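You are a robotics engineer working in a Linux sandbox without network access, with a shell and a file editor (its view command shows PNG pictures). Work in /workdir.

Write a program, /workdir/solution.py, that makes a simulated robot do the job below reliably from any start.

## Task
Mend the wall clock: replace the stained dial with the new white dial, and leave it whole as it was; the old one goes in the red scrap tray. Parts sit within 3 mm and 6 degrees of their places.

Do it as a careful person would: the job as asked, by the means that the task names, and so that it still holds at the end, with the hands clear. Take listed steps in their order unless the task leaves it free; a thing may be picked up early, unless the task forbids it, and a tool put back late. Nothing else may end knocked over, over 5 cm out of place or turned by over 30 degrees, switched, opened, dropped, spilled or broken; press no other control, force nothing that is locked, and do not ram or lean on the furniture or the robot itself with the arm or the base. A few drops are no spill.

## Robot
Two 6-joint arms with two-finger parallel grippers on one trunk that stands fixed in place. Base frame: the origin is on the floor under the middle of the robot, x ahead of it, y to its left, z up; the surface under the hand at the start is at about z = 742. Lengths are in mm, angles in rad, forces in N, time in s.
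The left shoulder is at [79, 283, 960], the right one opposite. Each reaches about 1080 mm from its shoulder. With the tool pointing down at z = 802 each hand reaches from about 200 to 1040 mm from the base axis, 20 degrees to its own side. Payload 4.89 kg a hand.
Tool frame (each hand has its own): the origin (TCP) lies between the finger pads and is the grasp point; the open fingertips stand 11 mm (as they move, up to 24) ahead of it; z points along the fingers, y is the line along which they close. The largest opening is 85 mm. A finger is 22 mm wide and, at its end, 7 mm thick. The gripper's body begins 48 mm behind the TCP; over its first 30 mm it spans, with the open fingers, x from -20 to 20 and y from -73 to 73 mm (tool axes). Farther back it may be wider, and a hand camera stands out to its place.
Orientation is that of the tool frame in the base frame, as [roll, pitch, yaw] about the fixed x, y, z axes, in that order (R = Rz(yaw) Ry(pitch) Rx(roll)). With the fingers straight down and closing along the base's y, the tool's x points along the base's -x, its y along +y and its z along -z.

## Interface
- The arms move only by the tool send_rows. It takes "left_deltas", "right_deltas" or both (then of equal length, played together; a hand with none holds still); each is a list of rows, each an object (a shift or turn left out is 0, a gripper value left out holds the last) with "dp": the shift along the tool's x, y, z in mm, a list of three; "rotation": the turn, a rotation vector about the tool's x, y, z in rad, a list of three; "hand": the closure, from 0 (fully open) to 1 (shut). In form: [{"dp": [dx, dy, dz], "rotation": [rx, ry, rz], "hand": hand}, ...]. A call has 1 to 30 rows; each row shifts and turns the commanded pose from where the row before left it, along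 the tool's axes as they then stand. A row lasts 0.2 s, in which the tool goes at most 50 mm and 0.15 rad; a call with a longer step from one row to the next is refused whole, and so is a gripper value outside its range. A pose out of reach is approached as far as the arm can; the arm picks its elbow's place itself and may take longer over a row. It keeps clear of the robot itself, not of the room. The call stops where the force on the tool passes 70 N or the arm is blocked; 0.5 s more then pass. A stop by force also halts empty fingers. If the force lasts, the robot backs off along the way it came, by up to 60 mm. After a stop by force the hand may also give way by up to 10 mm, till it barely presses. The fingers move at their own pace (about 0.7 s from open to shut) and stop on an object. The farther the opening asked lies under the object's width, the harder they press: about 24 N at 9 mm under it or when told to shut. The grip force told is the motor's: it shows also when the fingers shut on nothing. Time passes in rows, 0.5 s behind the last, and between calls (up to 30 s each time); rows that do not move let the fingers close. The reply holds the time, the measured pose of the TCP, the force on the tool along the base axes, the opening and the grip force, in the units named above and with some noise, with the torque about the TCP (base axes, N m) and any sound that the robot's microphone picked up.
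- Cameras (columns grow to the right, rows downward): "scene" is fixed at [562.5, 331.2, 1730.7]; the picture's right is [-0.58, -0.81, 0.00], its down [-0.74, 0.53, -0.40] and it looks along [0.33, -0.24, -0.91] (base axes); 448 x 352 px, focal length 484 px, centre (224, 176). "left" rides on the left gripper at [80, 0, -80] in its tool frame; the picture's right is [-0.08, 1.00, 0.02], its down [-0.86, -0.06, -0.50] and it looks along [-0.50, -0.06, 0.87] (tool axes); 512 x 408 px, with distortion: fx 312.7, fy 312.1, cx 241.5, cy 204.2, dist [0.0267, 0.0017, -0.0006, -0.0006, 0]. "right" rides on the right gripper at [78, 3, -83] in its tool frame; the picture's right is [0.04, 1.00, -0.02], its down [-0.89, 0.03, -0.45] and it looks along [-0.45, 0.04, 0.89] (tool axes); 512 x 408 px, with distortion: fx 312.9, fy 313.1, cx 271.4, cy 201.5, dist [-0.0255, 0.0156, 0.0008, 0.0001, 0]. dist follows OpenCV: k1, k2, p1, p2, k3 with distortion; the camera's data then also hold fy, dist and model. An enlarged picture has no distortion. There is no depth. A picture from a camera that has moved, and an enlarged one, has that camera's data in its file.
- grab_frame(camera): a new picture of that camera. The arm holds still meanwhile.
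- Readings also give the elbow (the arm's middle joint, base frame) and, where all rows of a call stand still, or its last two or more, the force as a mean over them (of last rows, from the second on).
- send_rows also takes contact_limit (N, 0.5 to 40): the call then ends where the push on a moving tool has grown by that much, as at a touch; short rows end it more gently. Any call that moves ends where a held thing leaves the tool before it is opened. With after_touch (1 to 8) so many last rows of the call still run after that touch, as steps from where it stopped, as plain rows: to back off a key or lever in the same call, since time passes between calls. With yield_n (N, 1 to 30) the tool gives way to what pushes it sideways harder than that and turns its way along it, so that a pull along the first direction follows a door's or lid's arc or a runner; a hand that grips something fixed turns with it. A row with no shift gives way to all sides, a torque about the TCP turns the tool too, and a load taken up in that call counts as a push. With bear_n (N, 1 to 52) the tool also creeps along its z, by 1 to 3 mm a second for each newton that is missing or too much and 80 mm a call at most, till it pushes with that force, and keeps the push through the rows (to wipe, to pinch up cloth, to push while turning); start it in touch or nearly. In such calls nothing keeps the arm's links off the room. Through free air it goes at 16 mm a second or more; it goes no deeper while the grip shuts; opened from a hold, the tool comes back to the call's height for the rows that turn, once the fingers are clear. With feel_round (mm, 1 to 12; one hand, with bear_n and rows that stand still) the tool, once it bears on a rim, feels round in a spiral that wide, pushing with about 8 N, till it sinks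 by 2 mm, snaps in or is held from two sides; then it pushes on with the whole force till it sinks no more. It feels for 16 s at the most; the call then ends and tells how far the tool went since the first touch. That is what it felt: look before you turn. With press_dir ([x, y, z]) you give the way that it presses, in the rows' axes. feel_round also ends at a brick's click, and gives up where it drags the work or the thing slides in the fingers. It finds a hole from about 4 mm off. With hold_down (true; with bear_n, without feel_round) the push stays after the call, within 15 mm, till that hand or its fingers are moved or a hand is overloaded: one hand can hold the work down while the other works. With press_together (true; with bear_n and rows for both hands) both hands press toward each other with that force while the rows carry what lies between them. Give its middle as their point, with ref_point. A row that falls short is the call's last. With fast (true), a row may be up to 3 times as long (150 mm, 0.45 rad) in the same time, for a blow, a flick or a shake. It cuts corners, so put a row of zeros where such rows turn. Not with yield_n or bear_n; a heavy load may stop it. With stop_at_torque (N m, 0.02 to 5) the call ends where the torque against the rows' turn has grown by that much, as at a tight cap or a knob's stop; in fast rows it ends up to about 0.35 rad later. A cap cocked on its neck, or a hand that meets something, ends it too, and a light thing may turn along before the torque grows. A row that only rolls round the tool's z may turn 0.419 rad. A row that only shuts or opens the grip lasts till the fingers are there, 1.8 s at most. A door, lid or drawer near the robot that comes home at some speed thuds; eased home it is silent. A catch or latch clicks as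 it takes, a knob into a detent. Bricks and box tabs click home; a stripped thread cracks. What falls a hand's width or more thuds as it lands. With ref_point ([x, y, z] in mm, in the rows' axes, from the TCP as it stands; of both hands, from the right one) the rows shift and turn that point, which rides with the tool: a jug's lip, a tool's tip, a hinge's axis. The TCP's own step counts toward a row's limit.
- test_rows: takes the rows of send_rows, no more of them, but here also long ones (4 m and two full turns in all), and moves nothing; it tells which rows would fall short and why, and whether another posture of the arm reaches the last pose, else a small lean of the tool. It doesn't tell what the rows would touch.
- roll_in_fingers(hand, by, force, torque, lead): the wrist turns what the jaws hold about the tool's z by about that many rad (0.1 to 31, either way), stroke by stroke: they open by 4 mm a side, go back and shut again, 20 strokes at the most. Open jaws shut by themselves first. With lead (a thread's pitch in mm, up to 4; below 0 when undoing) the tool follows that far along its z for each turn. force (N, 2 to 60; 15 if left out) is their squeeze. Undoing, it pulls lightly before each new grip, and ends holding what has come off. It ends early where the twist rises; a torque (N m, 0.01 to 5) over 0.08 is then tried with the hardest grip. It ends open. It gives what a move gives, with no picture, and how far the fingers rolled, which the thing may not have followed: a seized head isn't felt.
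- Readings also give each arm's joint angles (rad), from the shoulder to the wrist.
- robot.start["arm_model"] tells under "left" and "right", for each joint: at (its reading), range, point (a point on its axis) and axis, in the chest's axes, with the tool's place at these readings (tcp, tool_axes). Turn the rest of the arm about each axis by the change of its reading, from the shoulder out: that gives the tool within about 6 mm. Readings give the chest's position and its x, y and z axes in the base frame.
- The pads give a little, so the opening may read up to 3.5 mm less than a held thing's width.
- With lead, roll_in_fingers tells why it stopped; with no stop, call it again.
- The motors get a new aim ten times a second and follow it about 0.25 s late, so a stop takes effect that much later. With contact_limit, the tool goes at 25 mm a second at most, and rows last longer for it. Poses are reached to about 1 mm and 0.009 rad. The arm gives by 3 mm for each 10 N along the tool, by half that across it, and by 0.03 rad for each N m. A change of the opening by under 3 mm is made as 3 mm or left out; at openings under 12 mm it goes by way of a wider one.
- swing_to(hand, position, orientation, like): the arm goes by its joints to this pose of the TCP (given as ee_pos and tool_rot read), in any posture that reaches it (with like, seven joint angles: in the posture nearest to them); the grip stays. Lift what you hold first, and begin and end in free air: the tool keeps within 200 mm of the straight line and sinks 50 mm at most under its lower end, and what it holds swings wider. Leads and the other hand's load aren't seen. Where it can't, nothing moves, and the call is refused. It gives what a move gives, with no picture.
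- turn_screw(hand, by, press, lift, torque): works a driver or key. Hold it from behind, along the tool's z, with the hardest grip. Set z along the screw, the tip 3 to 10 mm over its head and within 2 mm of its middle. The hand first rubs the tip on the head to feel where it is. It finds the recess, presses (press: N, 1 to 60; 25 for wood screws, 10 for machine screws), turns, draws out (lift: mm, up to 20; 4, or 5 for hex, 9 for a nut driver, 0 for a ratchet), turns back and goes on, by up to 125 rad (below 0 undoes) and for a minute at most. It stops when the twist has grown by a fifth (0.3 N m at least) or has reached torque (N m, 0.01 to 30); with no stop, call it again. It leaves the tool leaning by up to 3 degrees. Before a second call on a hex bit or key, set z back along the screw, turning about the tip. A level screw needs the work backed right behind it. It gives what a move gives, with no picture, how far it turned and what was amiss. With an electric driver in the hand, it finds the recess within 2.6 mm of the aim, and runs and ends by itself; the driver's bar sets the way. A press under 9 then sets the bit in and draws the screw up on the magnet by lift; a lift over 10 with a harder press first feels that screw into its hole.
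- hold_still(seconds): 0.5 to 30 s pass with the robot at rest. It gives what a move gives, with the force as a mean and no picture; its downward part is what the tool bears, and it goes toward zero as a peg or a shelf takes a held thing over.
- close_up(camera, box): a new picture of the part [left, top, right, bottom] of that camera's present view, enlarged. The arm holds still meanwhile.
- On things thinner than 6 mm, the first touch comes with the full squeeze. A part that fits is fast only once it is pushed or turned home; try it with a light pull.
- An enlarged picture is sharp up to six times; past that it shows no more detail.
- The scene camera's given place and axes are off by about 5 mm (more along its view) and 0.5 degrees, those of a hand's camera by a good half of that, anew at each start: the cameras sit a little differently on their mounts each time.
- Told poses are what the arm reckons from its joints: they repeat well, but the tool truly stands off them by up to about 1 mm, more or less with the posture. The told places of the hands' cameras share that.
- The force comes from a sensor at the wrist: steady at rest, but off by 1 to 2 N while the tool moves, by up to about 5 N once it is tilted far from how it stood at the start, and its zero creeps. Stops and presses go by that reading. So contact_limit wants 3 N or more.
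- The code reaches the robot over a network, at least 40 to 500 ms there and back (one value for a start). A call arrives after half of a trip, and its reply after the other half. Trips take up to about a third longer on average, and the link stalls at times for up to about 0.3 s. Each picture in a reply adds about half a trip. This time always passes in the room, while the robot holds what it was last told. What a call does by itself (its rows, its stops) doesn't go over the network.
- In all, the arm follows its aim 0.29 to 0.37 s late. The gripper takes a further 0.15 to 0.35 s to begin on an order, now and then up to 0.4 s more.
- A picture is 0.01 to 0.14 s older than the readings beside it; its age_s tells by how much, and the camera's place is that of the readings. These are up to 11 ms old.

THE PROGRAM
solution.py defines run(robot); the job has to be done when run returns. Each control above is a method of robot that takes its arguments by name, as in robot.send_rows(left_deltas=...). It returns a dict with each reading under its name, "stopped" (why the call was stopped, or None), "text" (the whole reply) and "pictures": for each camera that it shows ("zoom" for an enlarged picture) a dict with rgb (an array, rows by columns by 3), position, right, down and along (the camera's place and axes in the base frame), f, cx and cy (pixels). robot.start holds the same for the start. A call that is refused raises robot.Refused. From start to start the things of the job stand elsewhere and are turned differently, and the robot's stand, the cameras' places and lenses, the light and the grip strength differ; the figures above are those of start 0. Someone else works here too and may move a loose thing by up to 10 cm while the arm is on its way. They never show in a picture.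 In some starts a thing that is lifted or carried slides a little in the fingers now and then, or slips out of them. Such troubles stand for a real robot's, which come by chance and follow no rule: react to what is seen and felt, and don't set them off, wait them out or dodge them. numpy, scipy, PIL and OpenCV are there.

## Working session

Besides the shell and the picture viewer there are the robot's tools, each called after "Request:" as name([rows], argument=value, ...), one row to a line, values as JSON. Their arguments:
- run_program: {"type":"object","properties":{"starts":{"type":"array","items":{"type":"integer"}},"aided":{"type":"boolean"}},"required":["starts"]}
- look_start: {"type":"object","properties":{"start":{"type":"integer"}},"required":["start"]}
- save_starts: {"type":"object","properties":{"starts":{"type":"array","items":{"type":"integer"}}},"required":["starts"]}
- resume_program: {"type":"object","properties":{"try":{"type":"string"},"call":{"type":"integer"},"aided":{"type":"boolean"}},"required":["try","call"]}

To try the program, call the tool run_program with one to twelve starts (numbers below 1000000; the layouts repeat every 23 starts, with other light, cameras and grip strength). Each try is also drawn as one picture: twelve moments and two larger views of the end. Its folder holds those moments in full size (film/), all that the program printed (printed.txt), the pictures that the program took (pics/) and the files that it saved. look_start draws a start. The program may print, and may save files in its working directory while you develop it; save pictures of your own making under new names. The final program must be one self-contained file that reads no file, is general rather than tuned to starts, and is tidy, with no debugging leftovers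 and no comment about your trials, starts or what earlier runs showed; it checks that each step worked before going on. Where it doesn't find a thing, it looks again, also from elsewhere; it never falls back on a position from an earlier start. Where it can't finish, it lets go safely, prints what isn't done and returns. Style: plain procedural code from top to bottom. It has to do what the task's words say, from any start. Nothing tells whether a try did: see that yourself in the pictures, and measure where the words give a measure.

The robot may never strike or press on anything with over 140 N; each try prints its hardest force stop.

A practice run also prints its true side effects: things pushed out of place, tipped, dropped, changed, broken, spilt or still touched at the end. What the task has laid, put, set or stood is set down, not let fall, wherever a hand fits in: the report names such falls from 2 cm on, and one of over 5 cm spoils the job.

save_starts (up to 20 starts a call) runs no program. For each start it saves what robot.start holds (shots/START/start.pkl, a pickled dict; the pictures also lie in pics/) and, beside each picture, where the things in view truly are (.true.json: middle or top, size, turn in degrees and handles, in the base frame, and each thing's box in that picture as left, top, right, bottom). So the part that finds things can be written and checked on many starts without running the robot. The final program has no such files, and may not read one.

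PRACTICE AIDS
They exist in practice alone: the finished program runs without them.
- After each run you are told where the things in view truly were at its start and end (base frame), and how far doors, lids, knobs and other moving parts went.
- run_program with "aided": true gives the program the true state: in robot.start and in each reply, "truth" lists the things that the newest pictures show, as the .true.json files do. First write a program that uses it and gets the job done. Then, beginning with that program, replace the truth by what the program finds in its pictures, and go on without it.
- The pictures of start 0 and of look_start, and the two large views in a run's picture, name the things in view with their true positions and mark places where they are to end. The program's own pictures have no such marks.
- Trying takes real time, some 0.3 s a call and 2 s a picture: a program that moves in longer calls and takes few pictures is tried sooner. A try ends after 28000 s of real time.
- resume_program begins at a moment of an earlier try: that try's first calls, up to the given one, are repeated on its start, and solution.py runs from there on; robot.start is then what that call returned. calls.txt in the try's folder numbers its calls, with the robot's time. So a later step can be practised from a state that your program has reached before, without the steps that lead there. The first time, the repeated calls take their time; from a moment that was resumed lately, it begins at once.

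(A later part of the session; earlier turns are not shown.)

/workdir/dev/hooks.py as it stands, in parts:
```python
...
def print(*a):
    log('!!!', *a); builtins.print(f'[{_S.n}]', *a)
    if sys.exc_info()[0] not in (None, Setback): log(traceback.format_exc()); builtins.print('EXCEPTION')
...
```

Request:
run_program(starts=[115,116,117,118,119,120,121,122,123,124,125,126])

```text
start 115: the program ran to its end; ended at 611 s after 282 calls; force stops 0; side effects: none; picture: runs/045_start115/film.png
truly, at the start (base frame, mm): clock case middle [869.0, 41.0, 775.0], turned -99.0 degrees; white dial middle [885.0, -181.0, 750.0], turned 91.0 degrees; hour hand middle [852.0, 30.0, 784.0], turned 171.0 degrees; minute hand middle [878.0, 40.0, 794.0], turned -99.0 degrees; brass hand cap middle [854.0, 44.0, 808.0], turned -99.0 degrees; cream bezel middle [854.0, 44.0, 786.0], turned -99.0 degrees; stained dial middle [859.0, 43.0, 784.0], turned -99.0 degrees; scrap top [914.0, 304.0, 746.0], turned -104.0 degrees; green paint sample middle [648.0, -467.0, 761.0], turned -127.0 degrees
truly, at the end (base frame, mm): clock case middle [869.0, 42.0, 775.0], turned -99.0 degrees; white dial middle [859.0, 44.0, 784.0], turned -99.0 degrees; hour hand middle [852.0, 30.0, 784.0], turned 170.0 degrees; minute hand middle [878.0, 40.0, 794.0], turned -99.0 degrees; brass hand cap middle [854.0, 44.0, 808.0], turned -98.0 degrees; cream bezel middle [854.0, 44.0, 786.0], turned -99.0 degrees; stained dial middle [920.0, 315.0, 754.0], turned -65.0 degrees; scrap top [914.0, 304.0, 746.0], turned -105.0 degrees
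The clock is mended and the stained dial lies in the tray.

start 116: the program ran to its end; ended at 528 s after 266 calls; force stops 0; side effects: none; picture: runs/045_start116/film.png
truly, at the start (base frame, mm): clock case middle [904.0, 160.0, 774.0], turned -110.0 degrees; white dial middle [896.0, 497.0, 749.0], turned 150.0 degrees; hour hand middle [885.0, 151.0, 782.0], turned 160.0 degrees; minute hand middle [912.0, 157.0, 793.0], turned -110.0 degrees; brass hand cap middle [890.0, 165.0, 806.0], turned -110.0 degrees; cream bezel middle [890.0, 165.0, 785.0], turned -110.0 degrees; stained dial middle [894.0, 163.0, 782.0], turned -110.0 degrees; scrap top [875.0, -155.0, 745.0], turned -85.0 degrees; green paint sample middle [764.0, -296.0, 760.0], turned -60.0 degrees; blue paint sample middle [759.0, -453.0, 760.0], turned -102.0 degrees; red scrap tray middle [875.0, -155.0, 753.0], turned -85.0 degrees
truly, at the end (base frame, mm): clock case middle [903.0, 159.0, 774.0], turned -110.0 degrees; white dial middle [894.0, 163.0, 782.0], turned -109.0 degrees; hour hand middle [885.0, 152.0, 782.0], turned 161.0 degrees; minute hand middle [911.0, 157.0, 793.0], turned -109.0 degrees; brass hand cap middle [889.0, 165.0, 806.0], turned -109.0 degrees; cream bezel middle [889.0, 165.0, 785.0], turned -110.0 degrees; stained dial middle [878.0, -155.0, 753.0], turned -64.0 degrees; scrap top [875.0, -155.0, 745.0], turned -85.0 degrees
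truly, parts that move: brown carton left bottom flap turns from 90 (shut) to 0 (open) degrees: 0 at the start, 0 to 0 on the way, 0 at the end; brown carton front bottom flap turns from 90 (shut) to 0 (open) degrees: 0 at the start, 0 to 0 on the way, 0 at the end
The clock is mended and the stained dial lies in the tray.

start 117: the program ran to its end; ended at 597 s after 307 calls; force stops 0; side effects: none; picture: runs/045_start117/film.png
truly, at the start (base frame, mm): clock case middle [835.0, -49.0, 777.0], turned -99.0 degrees; white dial middle [767.0, -277.0, 755.0], turned 170.0 degrees; hour hand middle [819.0, -60.0, 786.0], turned 171.0 degrees; minute hand middle [843.0, -50.0, 795.0], turned -99.0 degrees; brass hand cap middle [821.0, -47.0, 808.0], turned -99.0 degrees; cream bezel middle [821.0, -47.0, 788.0], turned -99.0 degrees; stained dial middle [825.0, -48.0, 786.0], turned -99.0 degrees; scrap top [943.0, 232.0, 751.0], turned -94.0 degrees; green paint sample middle [617.0, -455.0, 769.0], turned -136.0 degrees; fern stamp middle [723.0, -507.0, 759.0], turned -64.0 degrees
truly, at the end (base frame, mm): clock case middle [833.0, -51.0, 777.0], turned -100.0 degrees; white dial middle [824.0, -49.0, 786.0], turned -100.0 degrees; hour hand middle [817.0, -61.0, 786.0], turned 170.0 degrees; minute hand middle [840.0, -52.0, 795.0], turned -100.0 degrees; brass hand cap middle [819.0, -48.0, 808.0], turned -105.0 degrees; cream bezel middle [819.0, -48.0, 788.0], turned -100.0 degrees; stained dial middle [944.0, 239.0, 759.0], turned -84.0 degrees; scrap top [943.0, 232.0, 751.0], turned -94.0 degrees; green paint sample middle [617.0, -455.0, 769.0], turned -136.0 degrees
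Setback: the fingers missed the cap
The clock is mended and the stained dial lies in the tray.

start 118: the program ran to its end; ended at 497 s after 258 calls; force stops 0; side effects: none; picture: runs/045_start118/film.png
truly, at the start (base frame, mm): clock case middle [862.0, 135.0, 761.0], turned -116.0 degrees; white dial middle [844.0, -112.0, 738.0], turned -142.0 degrees; hour hand middle [843.0, 129.0, 769.0], turned 154.0 degrees; minute hand middle [869.0, 131.0, 779.0], turned -116.0 degrees; brass hand cap middle [849.0, 141.0, 791.0], turned -116.0 degrees; cream bezel middle [849.0, 141.0, 771.0], turned -116.0 degrees; stained dial middle [853.0, 139.0, 769.0], turned -116.0 degrees; scrap top [912.0, 438.0, 735.0], turned -96.0 degrees; green paint sample middle [744.0, -296.0, 752.0], turned -30.0 degrees; red scrap tray middle [912.0, 438.0, 744.0], turned -96.0 degrees; blue paint sample middle [671.0, -426.0, 752.0], turned -37.0 degrees
truly, at the end (base frame, mm): clock case middle [862.0, 135.0, 761.0], turned -116.0 degrees; white dial middle [853.0, 140.0, 769.0], turned -117.0 degrees; hour hand middle [843.0, 130.0, 769.0], turned 153.0 degrees; minute hand middle [868.0, 132.0, 779.0], turned -117.0 degrees; brass hand cap middle [849.0, 142.0, 791.0], turned -117.0 degrees; cream bezel middle [849.0, 142.0, 771.0], turned -117.0 degrees; stained dial middle [915.0, 450.0, 742.0], turned -66.0 degrees; scrap top [912.0, 438.0, 735.0], turned -96.0 degrees
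The clock is mended and the stained dial lies in the tray.

start 119: the program ran to its end; ended at 638 s after 320 calls; force stops 0; side effects: none; picture: runs/045_start119/film.png
truly, at the start (base frame, mm): clock case middle [856.0, 131.0, 772.0], turned -82.0 degrees; white dial middle [905.0, -155.0, 747.0], turned 100.0 degrees; hour hand middle [843.0, 115.0, 781.0], turned -172.0 degrees; minute hand middle [864.0, 132.0, 792.0], turned -82.0 degrees; brass hand cap middle [841.0, 129.0, 806.0], turned -82.0 degrees; cream bezel middle [841.0, 129.0, 783.0], turned -82.0 degrees; stained dial middle [845.0, 129.0, 781.0], turned -82.0 degrees; scrap top [909.0, 462.0, 743.0], turned -98.0 degrees; green paint sample middle [749.0, -346.0, 760.0], turned -74.0 degrees; red scrap tray middle [909.0, 462.0, 751.0], turned -98.0 degrees
truly, at the end (base frame, mm): clock case middle [856.0, 131.0, 772.0], turned -82.0 degrees; white dial middle [845.0, 130.0, 781.0], turned -81.0 degrees; hour hand middle [843.0, 115.0, 781.0], turned -171.0 degrees; minute hand middle [865.0, 133.0, 792.0], turned -81.0 degrees; brass hand cap middle [841.0, 129.0, 806.0], turned -81.0 degrees; cream bezel middle [841.0, 129.0, 783.0], turned -81.0 degrees; stained dial middle [914.0, 476.0, 751.0], turned -58.0 degrees; scrap top [909.0, 462.0, 743.0], turned -98.0 degrees
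truly, parts that move: brown carton left top flap turns from 90 (shut) to 0 (open) degrees: 0 at the start, 0 to 0 on the way, 0 at the end; brown carton left wall turns from 90 (shut) to 0 (open) degrees: 2 at the start, 2 to 2 on the way, 2 at the end; brown carton front top flap turns from 90 (shut) to 0 (open) degrees: 0 at the start, 0 to 0 on the way, 0 at the end
Setback: the fingers missed the hour hand
The clock is mended and the stained dial lies in the tray.

start 120: the program ran to its end; ended at 529 s after 268 calls; force stops 0; side effects: none; picture: runs/045_start120/film.png
truly, at the start (base frame, mm): clock case middle [782.0, 162.0, 766.0], turned -100.0 degrees; white dial middle [986.0, -15.0, 744.0], turned 113.0 degrees; hour hand middle [766.0, 152.0, 774.0], turned 170.0 degrees; minute hand middle [789.0, 161.0, 784.0], turned -100.0 degrees; brass hand cap middle [769.0, 165.0, 796.0], turned -100.0 degrees; cream bezel middle [769.0, 165.0, 776.0], turned -100.0 degrees; stained dial middle [773.0, 164.0, 774.0], turned -100.0 degrees; scrap top [787.0, 432.0, 740.0], turned -116.0 degrees; red scrap tray middle [787.0, 432.0, 748.0], turned -116.0 degrees
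truly, at the end (base frame, mm): clock case middle [781.0, 163.0, 766.0], turned -99.0 degrees; white dial middle [772.0, 165.0, 774.0], turned -99.0 degrees; hour hand middle [765.0, 153.0, 774.0], turned 170.0 degrees; minute hand middle [788.0, 162.0, 784.0], turned -99.0 degrees; brass hand cap middle [768.0, 166.0, 796.0], turned -100.0 degrees; cream bezel middle [768.0, 166.0, 776.0], turned -101.0 degrees; stained dial middle [795.0, 440.0, 748.0], turned -76.0 degrees; scrap top [787.0, 432.0, 740.0], turned -116.0 degrees
The clock is mended and the stained dial lies in the tray.

start 121: the program ran to its end; ended at 522 s after 275 calls; force stops 0; side effects: none; picture: runs/045_start121/film.png
truly, at the start (base frame, mm): clock case middle [817.0, 121.0, 763.0], turned -94.0 degrees; white dial middle [831.0, -143.0, 739.0], turned 54.0 degrees; hour hand middle [802.0, 109.0, 771.0], turned 176.0 degrees; minute hand middle [825.0, 121.0, 781.0], turned -94.0 degrees; brass hand cap middle [803.0, 122.0, 794.0], turned -94.0 degrees; cream bezel middle [803.0, 122.0, 773.0], turned -94.0 degrees; stained dial middle [807.0, 122.0, 771.0], turned -94.0 degrees; scrap top [861.0, 385.0, 736.0], turned -76.0 degrees; red scrap tray middle [861.0, 385.0, 745.0], turned -76.0 degrees; green paint sample middle [725.0, -343.0, 752.0], turned -35.0 degrees
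truly, at the end (base frame, mm): clock case middle [817.0, 124.0, 763.0], turned -93.0 degrees; white dial middle [807.0, 125.0, 771.0], turned -93.0 degrees; hour hand middle [802.0, 111.0, 771.0], turned 177.0 degrees; minute hand middle [825.0, 124.0, 781.0], turned -93.0 degrees; brass hand cap middle [802.0, 125.0, 794.0], turned -91.0 degrees; cream bezel middle [802.0, 125.0, 773.0], turned -92.0 degrees; stained dial middle [857.0, 397.0, 744.0], turned -66.0 degrees; scrap top [861.0, 385.0, 736.0], turned -76.0 degrees
truly, parts that move: brown carton left bottom flap turns from 90 (shut) to 0 (open) degrees: 0 at the start, 0 to 0 on the way, 0 at the end
The clock is mended and the stained dial lies in the tray.

start 122: the program ran to its end; ended at 600 s after 272 calls; force stops 0; side effects: none; picture: runs/045_start122/film.png
truly, at the start (base frame, mm): clock case middle [863.0, 170.0, 774.0], turned -82.0 degrees; white dial middle [960.0, -95.0, 749.0], turned -52.0 degrees; hour hand middle [849.0, 153.0, 783.0], turned -172.0 degrees; minute hand middle [871.0, 171.0, 794.0], turned -82.0 degrees; brass hand cap middle [847.0, 167.0, 808.0], turned -82.0 degrees; cream bezel middle [847.0, 167.0, 785.0], turned -82.0 degrees; stained dial middle [852.0, 168.0, 783.0], turned -82.0 degrees; scrap top [889.0, 409.0, 744.0], turned -95.0 degrees; red scrap tray middle [889.0, 409.0, 752.0], turned -95.0 degrees
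truly, at the end (base frame, mm): clock case middle [863.0, 170.0, 774.0], turned -82.0 degrees; white dial middle [851.0, 168.0, 783.0], turned -81.0 degrees; hour hand middle [850.0, 153.0, 783.0], turned -172.0 degrees; minute hand middle [871.0, 171.0, 794.0], turned -81.0 degrees; brass hand cap middle [847.0, 167.0, 808.0], turned -82.0 degrees; cream bezel middle [847.0, 167.0, 785.0], turned -82.0 degrees; stained dial middle [892.0, 411.0, 752.0], turned -125.0 degrees; scrap top [889.0, 409.0, 744.0], turned -95.0 degrees
The clock is mended and the stained dial lies in the tray.

start 123: the program ran to its end; ended at 616 s after 282 calls; force stops 0; side effects: none; picture: runs/045_start123/film.png
truly, at the start (base frame, mm): clock case middle [818.0, 168.0, 768.0], turned -96.0 degrees; white dial middle [881.0, -100.0, 743.0], turned 30.0 degrees; hour hand middle [801.0, 156.0, 777.0], turned 174.0 degrees; minute hand middle [826.0, 168.0, 788.0], turned -96.0 degrees; brass hand cap middle [803.0, 170.0, 802.0], turned -96.0 degrees; cream bezel middle [803.0, 170.0, 779.0], turned -96.0 degrees; stained dial middle [807.0, 170.0, 777.0], turned -96.0 degrees; scrap top [842.0, 459.0, 739.0], turned -80.0 degrees; green paint sample middle [718.0, -333.0, 757.0], turned -35.0 degrees
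truly, at the end (base frame, mm): clock case middle [818.0, 169.0, 768.0], turned -96.0 degrees; white dial middle [807.0, 171.0, 777.0], turned -96.0 degrees; hour hand middle [801.0, 156.0, 777.0], turned 174.0 degrees; minute hand middle [827.0, 168.0, 788.0], turned -96.0 degrees; brass hand cap middle [803.0, 171.0, 802.0], turned -95.0 degrees; cream bezel middle [803.0, 171.0, 779.0], turned -96.0 degrees; stained dial middle [837.0, 469.0, 747.0], turned -71.0 degrees; scrap top [842.0, 459.0, 739.0], turned -80.0 degrees
The clock is mended and the stained dial lies in the tray.

start 124: the program ran to its end; ended at 611 s after 314 calls; force stops 0; side effects: none; picture: runs/045_start124/film.png
truly, at the start (base frame, mm): clock case middle [752.0, 225.0, 779.0], turned -86.0 degrees; white dial middle [862.0, 33.0, 755.0], turned -141.0 degrees; hour hand middle [738.0, 211.0, 787.0], turned -176.0 degrees; minute hand middle [760.0, 226.0, 797.0], turned -86.0 degrees; brass hand cap middle [737.0, 224.0, 810.0], turned -86.0 degrees; cream bezel middle [737.0, 224.0, 789.0], turned -86.0 degrees; stained dial middle [741.0, 225.0, 787.0], turned -86.0 degrees; scrap top [807.0, 468.0, 751.0], turned -87.0 degrees; red scrap tray middle [807.0, 468.0, 760.0], turned -87.0 degrees; green paint sample middle [735.0, -187.0, 766.0], turned -47.0 degrees; fern stamp middle [845.0, -180.0, 760.0], turned -6.0 degrees
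truly, at the end (base frame, mm): clock case middle [751.0, 227.0, 779.0], turned -85.0 degrees; white dial middle [741.0, 226.0, 787.0], turned -84.0 degrees; hour hand middle [738.0, 213.0, 787.0], turned -174.0 degrees; minute hand middle [759.0, 228.0, 797.0], turned -84.0 degrees; brass hand cap middle [737.0, 226.0, 810.0], turned -83.0 degrees; cream bezel middle [737.0, 226.0, 789.0], turned -85.0 degrees; stained dial middle [810.0, 479.0, 759.0], turned -48.0 degrees; scrap top [807.0, 468.0, 751.0], turned -87.0 degrees
Setback: the hour hand does not sit true
The clock is mended and the stained dial lies in the tray.

start 125: the program ran to its end; ended at 474 s after 268 calls; force stops 0; side effects: none; picture: runs/045_start125/film.png
truly, at the start (base frame, mm): clock case middle [736.0, 257.0, 768.0], turned -76.0 degrees; white dial middle [974.0, 75.0, 746.0], turned 38.0 degrees; hour hand middle [725.0, 241.0, 777.0], turned -166.0 degrees; minute hand middle [743.0, 259.0, 786.0], turned -76.0 degrees; brass hand cap middle [722.0, 254.0, 798.0], turned -76.0 degrees; cream bezel middle [722.0, 254.0, 779.0], turned -76.0 degrees; stained dial middle [726.0, 255.0, 777.0], turned -76.0 degrees; scrap top [737.0, 553.0, 743.0], turned -89.0 degrees; green paint sample middle [719.0, -209.0, 759.0], turned -127.0 degrees; red scrap tray middle [737.0, 553.0, 751.0], turned -89.0 degrees; fern stamp middle [845.0, -175.0, 751.0], turned -14.0 degrees
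truly, at the end (base frame, mm): clock case middle [735.0, 256.0, 768.0], turned -76.0 degrees; white dial middle [725.0, 254.0, 777.0], turned -76.0 degrees; hour hand middle [724.0, 241.0, 777.0], turned -166.0 degrees; minute hand middle [742.0, 258.0, 786.0], turned -76.0 degrees; brass hand cap middle [721.0, 253.0, 798.0], turned -65.0 degrees; cream bezel middle [721.0, 253.0, 779.0], turned -77.0 degrees; stained dial middle [740.0, 565.0, 750.0], turned -50.0 degrees; scrap top [737.0, 553.0, 743.0], turned -89.0 degrees
truly, parts that move: brown carton left bottom flap turns from 90 (shut) to 0 (open) degrees: 0 at the start, 0 to 0 on the way, 0 at the end
The clock is mended and the stained dial lies in the tray.

start 126: the program ran to its end; ended at 711 s after 380 calls; force stops 0; side effects: none; picture: runs/045_start126/film.png
truly, at the start (base frame, mm): clock case middle [820.0, 248.0, 779.0], turned -75.0 degrees; white dial middle [752.0, -31.0, 755.0], turned 128.0 degrees; hour hand middle [809.0, 232.0, 787.0], turned -165.0 degrees; minute hand middle [828.0, 250.0, 797.0], turned -75.0 degrees; brass hand cap middle [806.0, 245.0, 810.0], turned -75.0 degrees; cream bezel middle [806.0, 245.0, 789.0], turned -75.0 degrees; stained dial middle [810.0, 246.0, 787.0], turned -75.0 degrees; scrap top [775.0, 489.0, 751.0], turned -99.0 degrees; green paint sample middle [678.0, -217.0, 769.0], turned -69.0 degrees; red scrap tray middle [775.0, 489.0, 760.0], turned -99.0 degrees
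truly, at the end (base frame, mm): clock case middle [819.0, 249.0, 779.0], turned -74.0 degrees; white dial middle [809.0, 247.0, 787.0], turned -74.0 degrees; hour hand middle [809.0, 233.0, 787.0], turned -164.0 degrees; minute hand middle [827.0, 251.0, 797.0], turned -74.0 degrees; brass hand cap middle [805.0, 246.0, 810.0], turned -75.0 degrees; cream bezel middle [805.0, 246.0, 789.0], turned -74.0 degrees; stained dial middle [781.0, 500.0, 759.0], turned -49.0 degrees; scrap top [775.0, 489.0, 751.0], turned -99.0 degrees; green paint sample middle [678.0, -217.0, 769.0], turned -69.0 degrees; blue paint sample middle [638.0, -334.0, 769.0], turned -66.0 degrees
Setback: the fingers missed the hour hand
Setback: stopped in row 4 (left hand): the held thing left the tool; the commanded pose is now the measured one
The clock is mended and the stained dial lies in the tray.
```

```bash
cd /workdir; mkdir -p tmp/src_v045; cp src/*.py tmp/src_v045/; cp solution.py tmp/solution_v045.py; for s in 117 119 124 126; do echo $s; python3 - <<E
import json,glob,os
print(' '.join(os.path.basename(f)[:5]+str([round(v) for v in json.load(open(f))['position'][:2]]).replace(' ','') for f in sorted(glob.glob('runs/045_start$s/pics/*.json')) if 'zoom' not in f and 165<int(os.path.basename(f)[:3])<310))
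E
done
```

```text
117
172_l[827,215] 175_r[799,-160] 183_r[797,-159] 186_r[746,-67] 189_r[705,-18] 200_r[704,-16] 203_r[712,-65] 213_r[837,35] 222_r[837,34] 225_r[660,132] 235_r[736,-32] 245_r[736,-32] 248_r[806,-181] 256_r[861,-116] 260_r[811,-150] 263_r[867,-284] 266_r[852,-289] 269_r[903,-166] 272_r[844,-276] 282_r[740,-75] 290_r[739,-75] 305_r[841,-473]
119
168_r[828,-262] 175_r[827,-260] 179_l[863,-37] 186_l[862,-35] 190_l[762,120] 193_l[749,63] 201_l[748,60] 203_l[748,-24] 213_l[749,-25] 216_l[731,-7] 219_l[672,-148] 222_l[638,-209] 226_l[727,-94] 229_l[723,-107] 237_l[830,207] 247_l[830,206] 256_l[830,206] 259_l[837,276] 269_l[766,121] 278_l[766,120] 288_l[766,120] 291_l[693,-36] 299_l[765,120] 308_l[765,120]
124
169_l[764,360] 171_l[738,28] 178_l[737,28] 181_l[658,257] 184_l[678,117] 193_l[679,112] 196_l[722,93] 207_l[724,309] 216_l[723,309] 220_l[723,140] 225_l[723,141] 229_l[691,151] 240_l[692,152] 252_l[691,152] 255_l[804,296] 267_l[650,215] 276_l[649,225] 280_l[596,57] 289_l[651,214] 297_l[651,215]
126
168_l[653,-79] 172_l[841,212] 175_l[920,254] 185_l[921,256] 188_l[626,416] 199_l[626,417] 203_l[601,428] 206_l[566,296] 209_l[554,252] 212_l[642,367] 216_l[623,348] 224_l[780,318] 235_l[778,317] 238_l[840,342] 247_l[733,221] 259_l[733,221] 262_l[756,57] 272_l[732,221] 281_l[732,219] 293_l[590,177] 303_l[571,103] 306_l[682,188]
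```

```bash
cd /workdir; python3 - <<'E'
from PIL import Image, ImageDraw
import json,glob
rows={117:['248_right','249_zoom','256_right','260_right','272_right'],119:['203_left','204_zoom','213_left','216_left','229_left'],126:['188_left','189_zoom','199_left','203_left','216_left'],124:['207_left','208_zoom','217_zoom','241_zoom','253_zoom']}
W,H=340,271
im=Image.new('RGB',(W*5,H*4))
for r,(s,ns) in enumerate(rows.items()):
    for c,n in enumerate(ns):
        try: p=Image.open(f'runs/045_start{s}/pics/{n}.png').convert('RGB').resize((W,H))
        except Exception as e: print(e); continue
        ImageDraw.Draw(p).text((4,4),f'{s} {n}',fill=(255,255,0))
        im.paste(p,(c*W,r*H))
im.save('tmp/t137.png')
E
```

```text
[Errno 2] No such file or directory: 'runs/045_start124/pics/208_zoom.png'
```

View /workdir/tmp/t137.png

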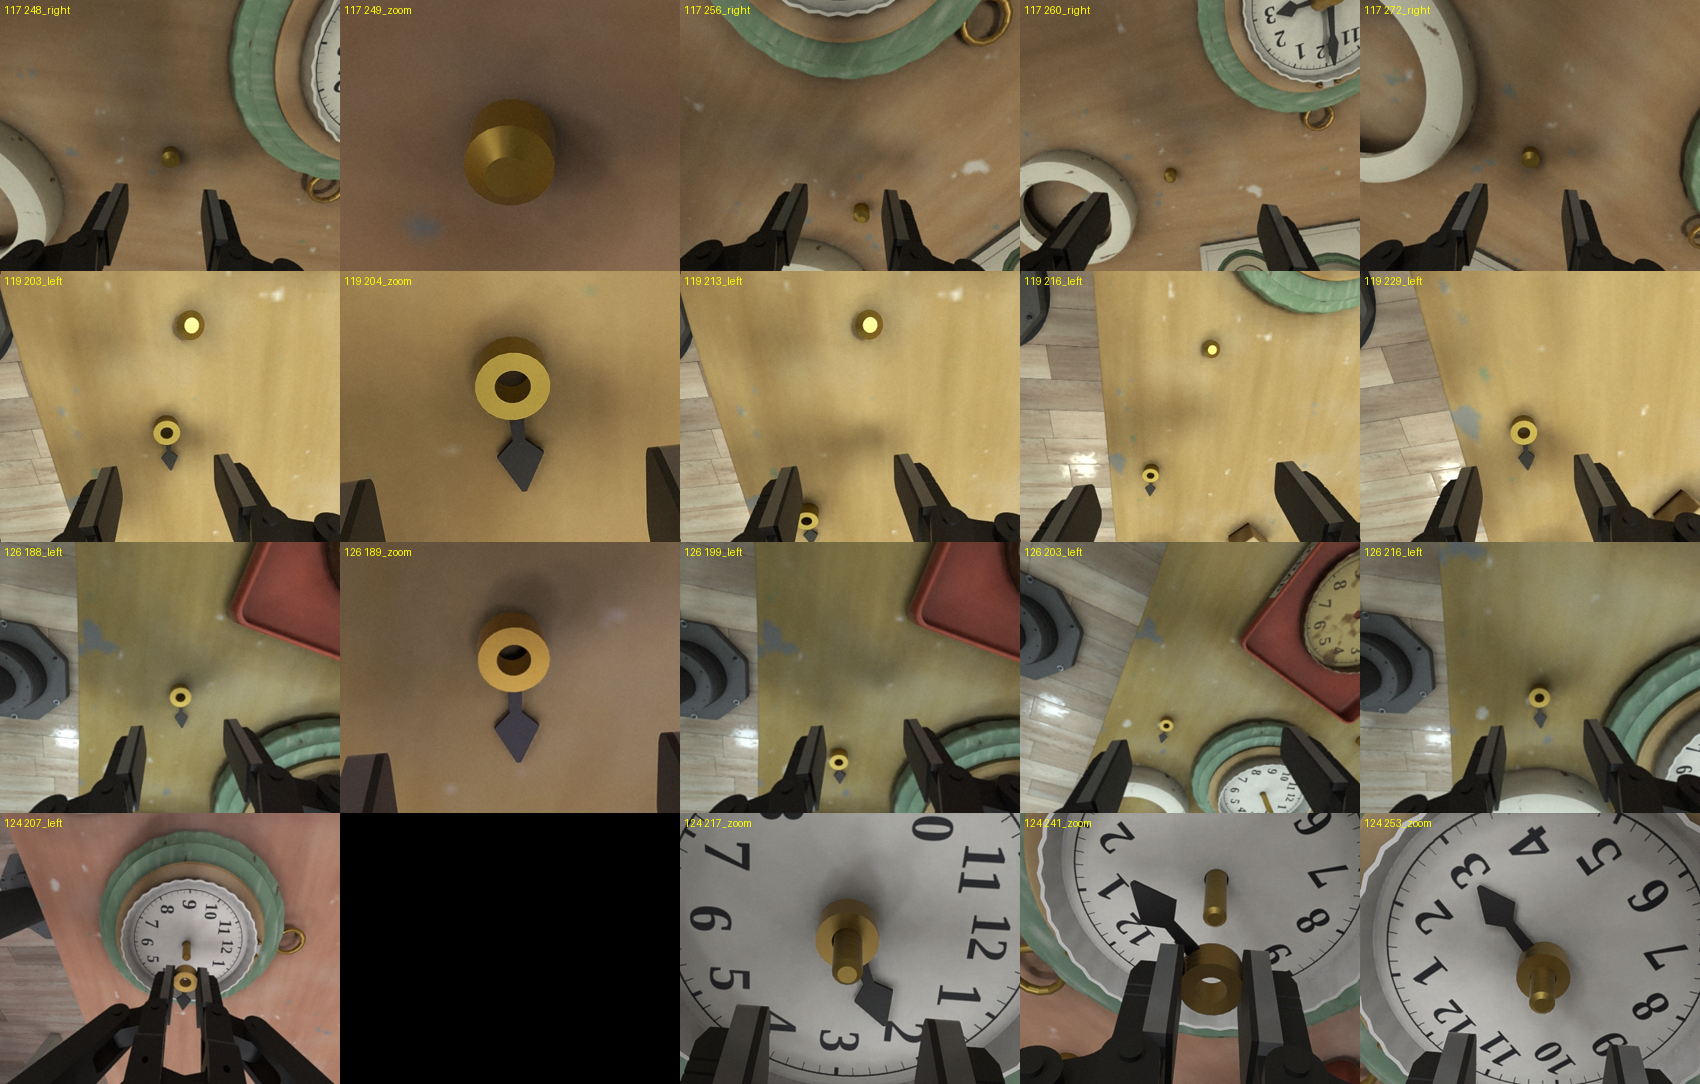

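```bash
cd /workdir; cat src/*.py | cmp - solution.py && cmp solution.py tmp/solution_v045.py && echo same
```

```text
same
```

Request:
run_program(starts=[150,151,152,153,154,155,156,157,158,159,160])

```text
start 150: the program ran to its end; ended at 640 s after 303 calls; force stops 0; side effects: none; picture: runs/046_start150/film.png
truly, at the start (base frame, mm): clock case middle [862.0, -17.0, 763.0], turned -109.0 degrees; white dial middle [812.0, -266.0, 740.0], turned 77.0 degrees; hour hand middle [844.0, -25.0, 771.0], turned 161.0 degrees; minute hand middle [870.0, -19.0, 781.0], turned -109.0 degrees; brass hand cap middle [849.0, -12.0, 794.0], turned -109.0 degrees; cream bezel middle [849.0, -12.0, 773.0], turned -109.0 degrees; stained dial middle [853.0, -14.0, 771.0], turned -109.0 degrees; scrap top [972.0, 238.0, 736.0], turned -69.0 degrees; fern stamp middle [720.0, -493.0, 743.0], turned 7.0 degrees; green paint sample middle [637.0, -562.0, 751.0], turned -100.0 degrees; red scrap tray middle [972.0, 238.0, 745.0], turned -69.0 degrees
truly, at the end (base frame, mm): clock case middle [861.0, -18.0, 763.0], turned -109.0 degrees; white dial middle [852.0, -14.0, 771.0], turned -109.0 degrees; hour hand middle [843.0, -26.0, 771.0], turned 161.0 degrees; minute hand middle [868.0, -20.0, 781.0], turned -109.0 degrees; brass hand cap middle [847.0, -13.0, 794.0], turned -108.0 degrees; cream bezel middle [847.0, -13.0, 773.0], turned -109.0 degrees; stained dial middle [981.0, 241.0, 744.0], turned -101.0 degrees; scrap top [972.0, 238.0, 736.0], turned -69.0 degrees
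Setback: the fingers reach below the hour hand
The clock is mended and the stained dial lies in the tray.

start 151: the program ran to its end; ended at 578 s after 291 calls; force stops 0; side effects: none; picture: runs/046_start151/film.png
truly, at the start (base frame, mm): clock case middle [874.0, 51.0, 769.0], turned -95.0 degrees; white dial middle [814.0, -161.0, 747.0], turned -132.0 degrees; hour hand middle [859.0, 39.0, 777.0], turned 175.0 degrees; minute hand middle [881.0, 50.0, 786.0], turned -95.0 degrees; brass hand cap middle [860.0, 52.0, 799.0], turned -95.0 degrees; cream bezel middle [860.0, 52.0, 779.0], turned -95.0 degrees; stained dial middle [864.0, 52.0, 777.0], turned -95.0 degrees; scrap top [932.0, 343.0, 743.0], turned -96.0 degrees; green paint sample middle [655.0, -414.0, 758.0], turned -130.0 degrees; blue paint sample middle [659.0, -507.0, 758.0], turned -84.0 degrees; fern stamp middle [789.0, -415.0, 753.0], turned -10.0 degrees
truly, at the end (base frame, mm): clock case middle [874.0, 51.0, 769.0], turned -95.0 degrees; white dial middle [864.0, 51.0, 777.0], turned -95.0 degrees; hour hand middle [859.0, 40.0, 777.0], turned 175.0 degrees; minute hand middle [881.0, 51.0, 786.0], turned -94.0 degrees; brass hand cap middle [860.0, 52.0, 799.0], turned -94.0 degrees; cream bezel middle [860.0, 52.0, 779.0], turned -96.0 degrees; stained dial middle [934.0, 354.0, 751.0], turned -76.0 degrees; scrap top [932.0, 343.0, 743.0], turned -96.0 degrees; green paint sample middle [655.0, -414.0, 758.0], turned -130.0 degrees
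Setback: the hour hand does not sit true
The clock is mended and the stained dial lies in the tray.

start 152: the program ran to its end; ended at 649 s after 300 calls; force stops 0; side effects: none; picture: runs/046_start152/film.png
truly, at the start (base frame, mm): clock case middle [803.0, -11.0, 774.0], turned -91.0 degrees; white dial middle [873.0, -311.0, 750.0], turned -129.0 degrees; hour hand middle [788.0, -25.0, 782.0], turned 179.0 degrees; minute hand middle [811.0, -11.0, 792.0], turned -91.0 degrees; brass hand cap middle [788.0, -11.0, 805.0], turned -91.0 degrees; cream bezel middle [788.0, -11.0, 784.0], turned -91.0 degrees; stained dial middle [793.0, -11.0, 782.0], turned -91.0 degrees; scrap top [872.0, 243.0, 746.0], turned -76.0 degrees; green paint sample middle [559.0, -504.0, 762.0], turned -60.0 degrees; fern stamp middle [715.0, -495.0, 754.0], turned -8.0 degrees; pink knob pack middle [805.0, -541.0, 788.0], turned -4.0 degrees
truly, at the end (base frame, mm): clock case middle [802.0, -12.0, 774.0], turned -90.0 degrees; white dial middle [792.0, -12.0, 782.0], turned -90.0 degrees; hour hand middle [788.0, -25.0, 782.0], turned 179.0 degrees; minute hand middle [810.0, -12.0, 792.0], turned -91.0 degrees; brass hand cap middle [787.0, -12.0, 805.0], turned -90.0 degrees; cream bezel middle [787.0, -12.0, 784.0], turned -89.0 degrees; stained dial middle [871.0, 254.0, 754.0], turned -69.0 degrees; scrap top [872.0, 243.0, 746.0], turned -76.0 degrees; green paint sample middle [559.0, -504.0, 762.0], turned -60.0 degrees
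Setback: the dial came up with the hour hand
Setback: the dial came up with the hour hand
The clock is mended and the stained dial lies in the tray.

start 153: the program ran to its end; ended at 637 s after 304 calls; force stops 0; side effects: none; picture: runs/046_start153/film.png
truly, at the start (base frame, mm): clock case middle [642.0, 364.0, 772.0], turned -46.0 degrees; white dial middle [573.0, 659.0, 748.0], turned 99.0 degrees; hour hand middle [641.0, 344.0, 780.0], turned -136.0 degrees; minute hand middle [648.0, 369.0, 790.0], turned -46.0 degrees; brass hand cap middle [632.0, 354.0, 803.0], turned -46.0 degrees; cream bezel middle [632.0, 354.0, 782.0], turned -46.0 degrees; stained dial middle [635.0, 357.0, 780.0], turned -46.0 degrees; scrap top [789.0, 138.0, 744.0], turned -76.0 degrees; green paint sample middle [797.0, -15.0, 759.0], turned -3.0 degrees; red scrap tray middle [789.0, 138.0, 753.0], turned -76.0 degrees
truly, at the end (base frame, mm): clock case middle [642.0, 365.0, 772.0], turned -45.0 degrees; white dial middle [635.0, 359.0, 780.0], turned -45.0 degrees; hour hand middle [641.0, 346.0, 780.0], turned -136.0 degrees; minute hand middle [647.0, 371.0, 790.0], turned -45.0 degrees; brass hand cap middle [631.0, 355.0, 803.0], turned -53.0 degrees; cream bezel middle [631.0, 355.0, 782.0], turned -46.0 degrees; stained dial middle [790.0, 147.0, 752.0], turned -57.0 degrees; scrap top [789.0, 138.0, 744.0], turned -76.0 degrees
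Setback: the cap did not come off
The clock is mended and the stained dial lies in the tray.

start 154: the program ran to its end; ended at 546 s after 273 calls; force stops 0; side effects: none; picture: runs/046_start154/film.png
truly, at the start (base frame, mm): clock case middle [783.0, -226.0, 775.0], turned -124.0 degrees; white dial middle [761.0, -489.0, 750.0], turned -82.0 degrees; hour hand middle [762.0, -230.0, 784.0], turned 146.0 degrees; minute hand middle [790.0, -231.0, 795.0], turned -124.0 degrees; brass hand cap middle [770.0, -218.0, 809.0], turned -124.0 degrees; cream bezel middle [770.0, -218.0, 786.0], turned -124.0 degrees; stained dial middle [774.0, -220.0, 784.0], turned -124.0 degrees; scrap top [985.0, -21.0, 745.0], turned -146.0 degrees
truly, at the end (base frame, mm): clock case middle [782.0, -227.0, 775.0], turned -124.0 degrees; white dial middle [773.0, -222.0, 784.0], turned -124.0 degrees; hour hand middle [760.0, -230.0, 784.0], turned 146.0 degrees; minute hand middle [789.0, -232.0, 795.0], turned -125.0 degrees; brass hand cap middle [769.0, -218.0, 809.0], turned -123.0 degrees; cream bezel middle [769.0, -218.0, 786.0], turned -124.0 degrees; stained dial middle [988.0, -23.0, 753.0], turned 143.0 degrees; scrap top [985.0, -21.0, 745.0], turned -146.0 degrees; green paint sample middle [390.0, -623.0, 761.0], turned -67.0 degrees
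The clock is mended and the stained dial lies in the tray.

start 155: the program ran to its end; ended at 637 s after 264 calls; force stops 0; side effects: none; picture: runs/046_start155/film.png
truly, at the start (base frame, mm): clock case middle [867.0, -81.0, 767.0], turned -111.0 degrees; white dial middle [880.0, 191.0, 744.0], turned 12.0 degrees; hour hand middle [849.0, -88.0, 775.0], turned 159.0 degrees; minute hand middle [875.0, -84.0, 785.0], turned -111.0 degrees; brass hand cap middle [854.0, -76.0, 798.0], turned -111.0 degrees; cream bezel middle [854.0, -76.0, 777.0], turned -111.0 degrees; stained dial middle [858.0, -77.0, 775.0], turned -111.0 degrees; scrap top [793.0, -362.0, 740.0], turned -110.0 degrees; green paint sample middle [576.0, -478.0, 756.0], turned -77.0 degrees; red scrap tray middle [793.0, -362.0, 748.0], turned -110.0 degrees; fern stamp middle [704.0, -619.0, 749.0], turned 2.0 degrees; blue paint sample middle [578.0, -600.0, 756.0], turned -85.0 degrees; pink knob pack middle [813.0, -624.0, 754.0], turned -81.0 degrees; dark wax puck middle [630.0, -688.0, 750.0], turned 61.0 degrees
truly, at the end (base frame, mm): clock case middle [868.0, -81.0, 767.0], turned -112.0 degrees; white dial middle [859.0, -77.0, 775.0], turned -112.0 degrees; hour hand middle [850.0, -88.0, 775.0], turned 158.0 degrees; minute hand middle [875.0, -83.0, 785.0], turned -111.0 degrees; brass hand cap middle [855.0, -76.0, 798.0], turned -111.0 degrees; cream bezel middle [855.0, -76.0, 777.0], turned -111.0 degrees; stained dial middle [791.0, -369.0, 747.0], turned -130.0 degrees; scrap top [793.0, -362.0, 740.0], turned -110.0 degrees; green paint sample middle [576.0, -478.0, 756.0], turned -77.0 degrees
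The clock is mended and the stained dial lies in the tray.

start 156: the program ran to its end; ended at 567 s after 269 calls; force stops 0; side effects: none; picture: runs/046_start156/film.png
truly, at the start (base frame, mm): clock case middle [865.0, -46.0, 777.0], turned -118.0 degrees; white dial middle [866.0, -313.0, 754.0], turned 109.0 degrees; hour hand middle [845.0, -51.0, 786.0], turned 152.0 degrees; minute hand middle [872.0, -50.0, 796.0], turned -118.0 degrees; brass hand cap middle [852.0, -39.0, 810.0], turned -118.0 degrees; cream bezel middle [852.0, -39.0, 788.0], turned -118.0 degrees; stained dial middle [856.0, -41.0, 786.0], turned -118.0 degrees; scrap top [990.0, 215.0, 749.0], turned -123.0 degrees; green paint sample middle [641.0, -496.0, 764.0], turned -52.0 degrees
truly, at the end (base frame, mm): clock case middle [865.0, -46.0, 777.0], turned -118.0 degrees; white dial middle [855.0, -41.0, 786.0], turned -118.0 degrees; hour hand middle [845.0, -51.0, 786.0], turned 153.0 degrees; minute hand middle [872.0, -50.0, 796.0], turned -118.0 degrees; brass hand cap middle [852.0, -39.0, 810.0], turned -117.0 degrees; cream bezel middle [852.0, -39.0, 788.0], turned -117.0 degrees; stained dial middle [996.0, 225.0, 757.0], turned -112.0 degrees; scrap top [990.0, 215.0, 749.0], turned -123.0 degrees; green paint sample middle [641.0, -496.0, 764.0], turned -52.0 degrees
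truly, parts that move: brown carton front top flap turns from 90 (shut) to 0 (open) degrees: 0 at the start, 0 to 0 on the way, 0 at the end
The clock is mended and the stained dial lies in the tray.

start 157: the program ran to its end; ended at 562 s after 284 calls; force stops 0; side effects: none; picture: runs/046_start157/film.png
truly, at the start (base frame, mm): clock case middle [775.0, -415.0, 772.0], turned -127.0 degrees; white dial middle [485.0, -578.0, 746.0], turned -31.0 degrees; hour hand middle [754.0, -417.0, 781.0], turned 143.0 degrees; minute hand middle [782.0, -420.0, 791.0], turned -127.0 degrees; brass hand cap middle [763.0, -406.0, 805.0], turned -127.0 degrees; cream bezel middle [763.0, -406.0, 783.0], turned -127.0 degrees; stained dial middle [767.0, -408.0, 781.0], turned -127.0 degrees; scrap top [895.0, -211.0, 742.0], turned -105.0 degrees; fern stamp middle [418.0, -778.0, 750.0], turned 11.0 degrees
truly, at the end (base frame, mm): clock case middle [775.0, -414.0, 772.0], turned -126.0 degrees; white dial middle [766.0, -408.0, 781.0], turned -126.0 degrees; hour hand middle [754.0, -417.0, 781.0], turned 144.0 degrees; minute hand middle [782.0, -419.0, 791.0], turned -126.0 degrees; brass hand cap middle [762.0, -405.0, 805.0], turned -126.0 degrees; cream bezel middle [762.0, -405.0, 783.0], turned -125.0 degrees; stained dial middle [902.0, -205.0, 750.0], turned -145.0 degrees; scrap top [895.0, -211.0, 742.0], turned -105.0 degrees
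The clock is mended and the stained dial lies in the tray.

start 158: the program ran to its end; ended at 541 s after 283 calls; force stops 0; side effects: none; picture: runs/046_start158/film.png
truly, at the start (base frame, mm): clock case middle [750.0, 239.0, 777.0], turned -73.0 degrees; white dial middle [929.0, 29.0, 755.0], turned 95.0 degrees; hour hand middle [741.0, 223.0, 785.0], turned -163.0 degrees; minute hand middle [758.0, 242.0, 794.0], turned -73.0 degrees; brass hand cap middle [737.0, 235.0, 807.0], turned -73.0 degrees; cream bezel middle [737.0, 235.0, 787.0], turned -73.0 degrees; stained dial middle [741.0, 237.0, 785.0], turned -73.0 degrees; scrap top [760.0, 506.0, 751.0], turned -55.0 degrees; red scrap tray middle [760.0, 506.0, 759.0], turned -55.0 degrees; green paint sample middle [713.0, -279.0, 767.0], turned -116.0 degrees
truly, at the end (base frame, mm): clock case middle [749.0, 239.0, 777.0], turned -73.0 degrees; white dial middle [740.0, 237.0, 785.0], turned -73.0 degrees; hour hand middle [740.0, 223.0, 785.0], turned -163.0 degrees; minute hand middle [756.0, 241.0, 794.0], turned -73.0 degrees; brass hand cap middle [736.0, 235.0, 807.0], turned -77.0 degrees; cream bezel middle [736.0, 235.0, 787.0], turned -74.0 degrees; stained dial middle [755.0, 514.0, 759.0], turned -55.0 degrees; scrap top [760.0, 506.0, 751.0], turned -55.0 degrees
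truly, parts that move: brown carton left bottom flap turns from 90 (shut) to 0 (open) degrees: 0 at the start, 0 to 0 on the way, 0 at the end
The clock is mended and the stained dial lies in the tray.

start 159: the program ran to its end; ended at 427 s after 182 calls; force stops 0; side effects: none; picture: runs/046_start159/film.png
truly, at the start (base frame, mm): clock case middle [831.0, 223.0, 771.0], turned -73.0 degrees; white dial middle [913.0, -20.0, 749.0], turned -155.0 degrees; hour hand middle [822.0, 207.0, 779.0], turned -163.0 degrees; minute hand middle [838.0, 225.0, 789.0], turned -73.0 degrees; brass hand cap middle [818.0, 219.0, 801.0], turned -73.0 degrees; cream bezel middle [818.0, 219.0, 781.0], turned -73.0 degrees; stained dial middle [822.0, 220.0, 779.0], turned -73.0 degrees; scrap top [795.0, 463.0, 746.0], turned -55.0 degrees; red scrap tray middle [795.0, 463.0, 754.0], turned -55.0 degrees; green paint sample middle [702.0, -217.0, 762.0], turned -106.0 degrees; fern stamp middle [793.0, -147.0, 754.0], turned 16.0 degrees; blue paint sample middle [703.0, -317.0, 762.0], turned -45.0 degrees
truly, at the end (base frame, mm): clock case middle [830.0, 223.0, 771.0], turned -72.0 degrees; white dial middle [913.0, -20.0, 749.0], turned -155.0 degrees; hour hand middle [822.0, 207.0, 779.0], turned -162.0 degrees; minute hand middle [679.0, 315.0, 747.0], turned -72.0 degrees; brass hand cap middle [660.0, 224.0, 749.0], turned -74.0 degrees; cream bezel middle [708.0, 45.0, 757.0], turned -72.0 degrees; stained dial middle [822.0, 220.0, 779.0], turned -72.0 degrees; scrap top [795.0, 463.0, 746.0], turned -55.0 degrees
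Setback: the dial came up with the hour hand
Setback: the dial came up with the hour hand
Setback: the dial came up with the hour hand
Setback: the dial came up with the hour hand
Setback: the dial came up with the hour hand
Setback: the dial came up with the hour hand
Setback: the dial came up with the hour hand
Stopped: there were too many setbacks. Not done: hour hand to the bench, stained dial to the tray, white dial to the clock, hour hand to the clock, minute hand to the clock, cap to the clock, bezel to the clock.

start 160: the program ran to its end; ended at 511 s after 267 calls; force stops 0; side effects: none; picture: runs/046_start160/film.png
truly, at the start (base frame, mm): clock case middle [893.0, 87.0, 766.0], turned -72.0 degrees; white dial middle [784.0, -174.0, 741.0], turned 160.0 degrees; hour hand middle [882.0, 68.0, 775.0], turned -162.0 degrees; minute hand middle [901.0, 89.0, 786.0], turned -72.0 degrees; brass hand cap middle [878.0, 82.0, 799.0], turned -72.0 degrees; cream bezel middle [878.0, 82.0, 777.0], turned -72.0 degrees; stained dial middle [882.0, 83.0, 775.0], turned -72.0 degrees; scrap top [848.0, 403.0, 736.0], turned -73.0 degrees; red scrap tray middle [848.0, 403.0, 745.0], turned -73.0 degrees
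truly, at the end (base frame, mm): clock case middle [893.0, 88.0, 766.0], turned -71.0 degrees; white dial middle [882.0, 85.0, 775.0], turned -71.0 degrees; hour hand middle [883.0, 69.0, 775.0], turned -162.0 degrees; minute hand middle [901.0, 91.0, 786.0], turned -72.0 degrees; brass hand cap middle [878.0, 83.0, 799.0], turned -71.0 degrees; cream bezel middle [878.0, 83.0, 777.0], turned -71.0 degrees; stained dial middle [849.0, 415.0, 745.0], turned -34.0 degrees; scrap top [848.0, 403.0, 736.0], turned -73.0 degrees
The clock is mended and the stained dial lies in the tray.
```

```bash
cd /workdir; sed -n 104,135p runs/046_start159/calls.txt | tr '\n' ';'; python3 - <<'E'
from PIL import Image, ImageDraw
import json,glob,os
W,H=400,319
fs=[]
for s,lo,n in ((159,118,8),(152,118,8)):
    f=[f for f in sorted(glob.glob(f'runs/046_start{s}/pics/*.png')) if 'zoom' not in f and int(os.path.basename(f)[:3])>lo][:n]; fs+=f
im=Image.new('RGB',(W*4,H*4))
for i,f in enumerate(fs):
    p=Image.open(f).convert('RGB').resize((W,H)); j=json.load(open(f[:-3]+'json'))
    ImageDraw.Draw(p).text((4,4),f[14:28]+str([round(v) for v in j['position']]),fill=(255,255,0))
    im.paste(p,(i%4*W,i//4*H))
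im.save('tmp/t137.png')
E
```

```text
104 233.8 s send_rows;105 238.5 s send_rows;106 238.9 s grab_frame;107 242.9 s send_rows;108 244.6 s send_rows;109 247.5 s send_rows;110 250.2 s send_rows;111 252.7 s send_rows;112 253.0 s grab_frame;113 255.5 s send_rows;114 257.9 s send_rows;115 259.6 s send_rows;116 264.3 s send_rows;117 264.6 s grab_frame;118 268.6 s send_rows;119 270.3 s send_rows;120 273.9 s send_rows;121 276.7 s send_rows;122 279.1 s send_rows;123 279.4 s grab_frame;124 282.0 s send_rows;125 283.3 s send_rows;126 285.6 s send_rows;127 287.5 s send_rows;128 292.2 s send_rows;129 292.6 s grab_frame;130 296.6 s send_rows;131 298.3 s send_rows;132 302.2 s send_rows;133 304.9 s send_rows;134 307.4 s send_rows;135 307.7 s grab_frame;
```

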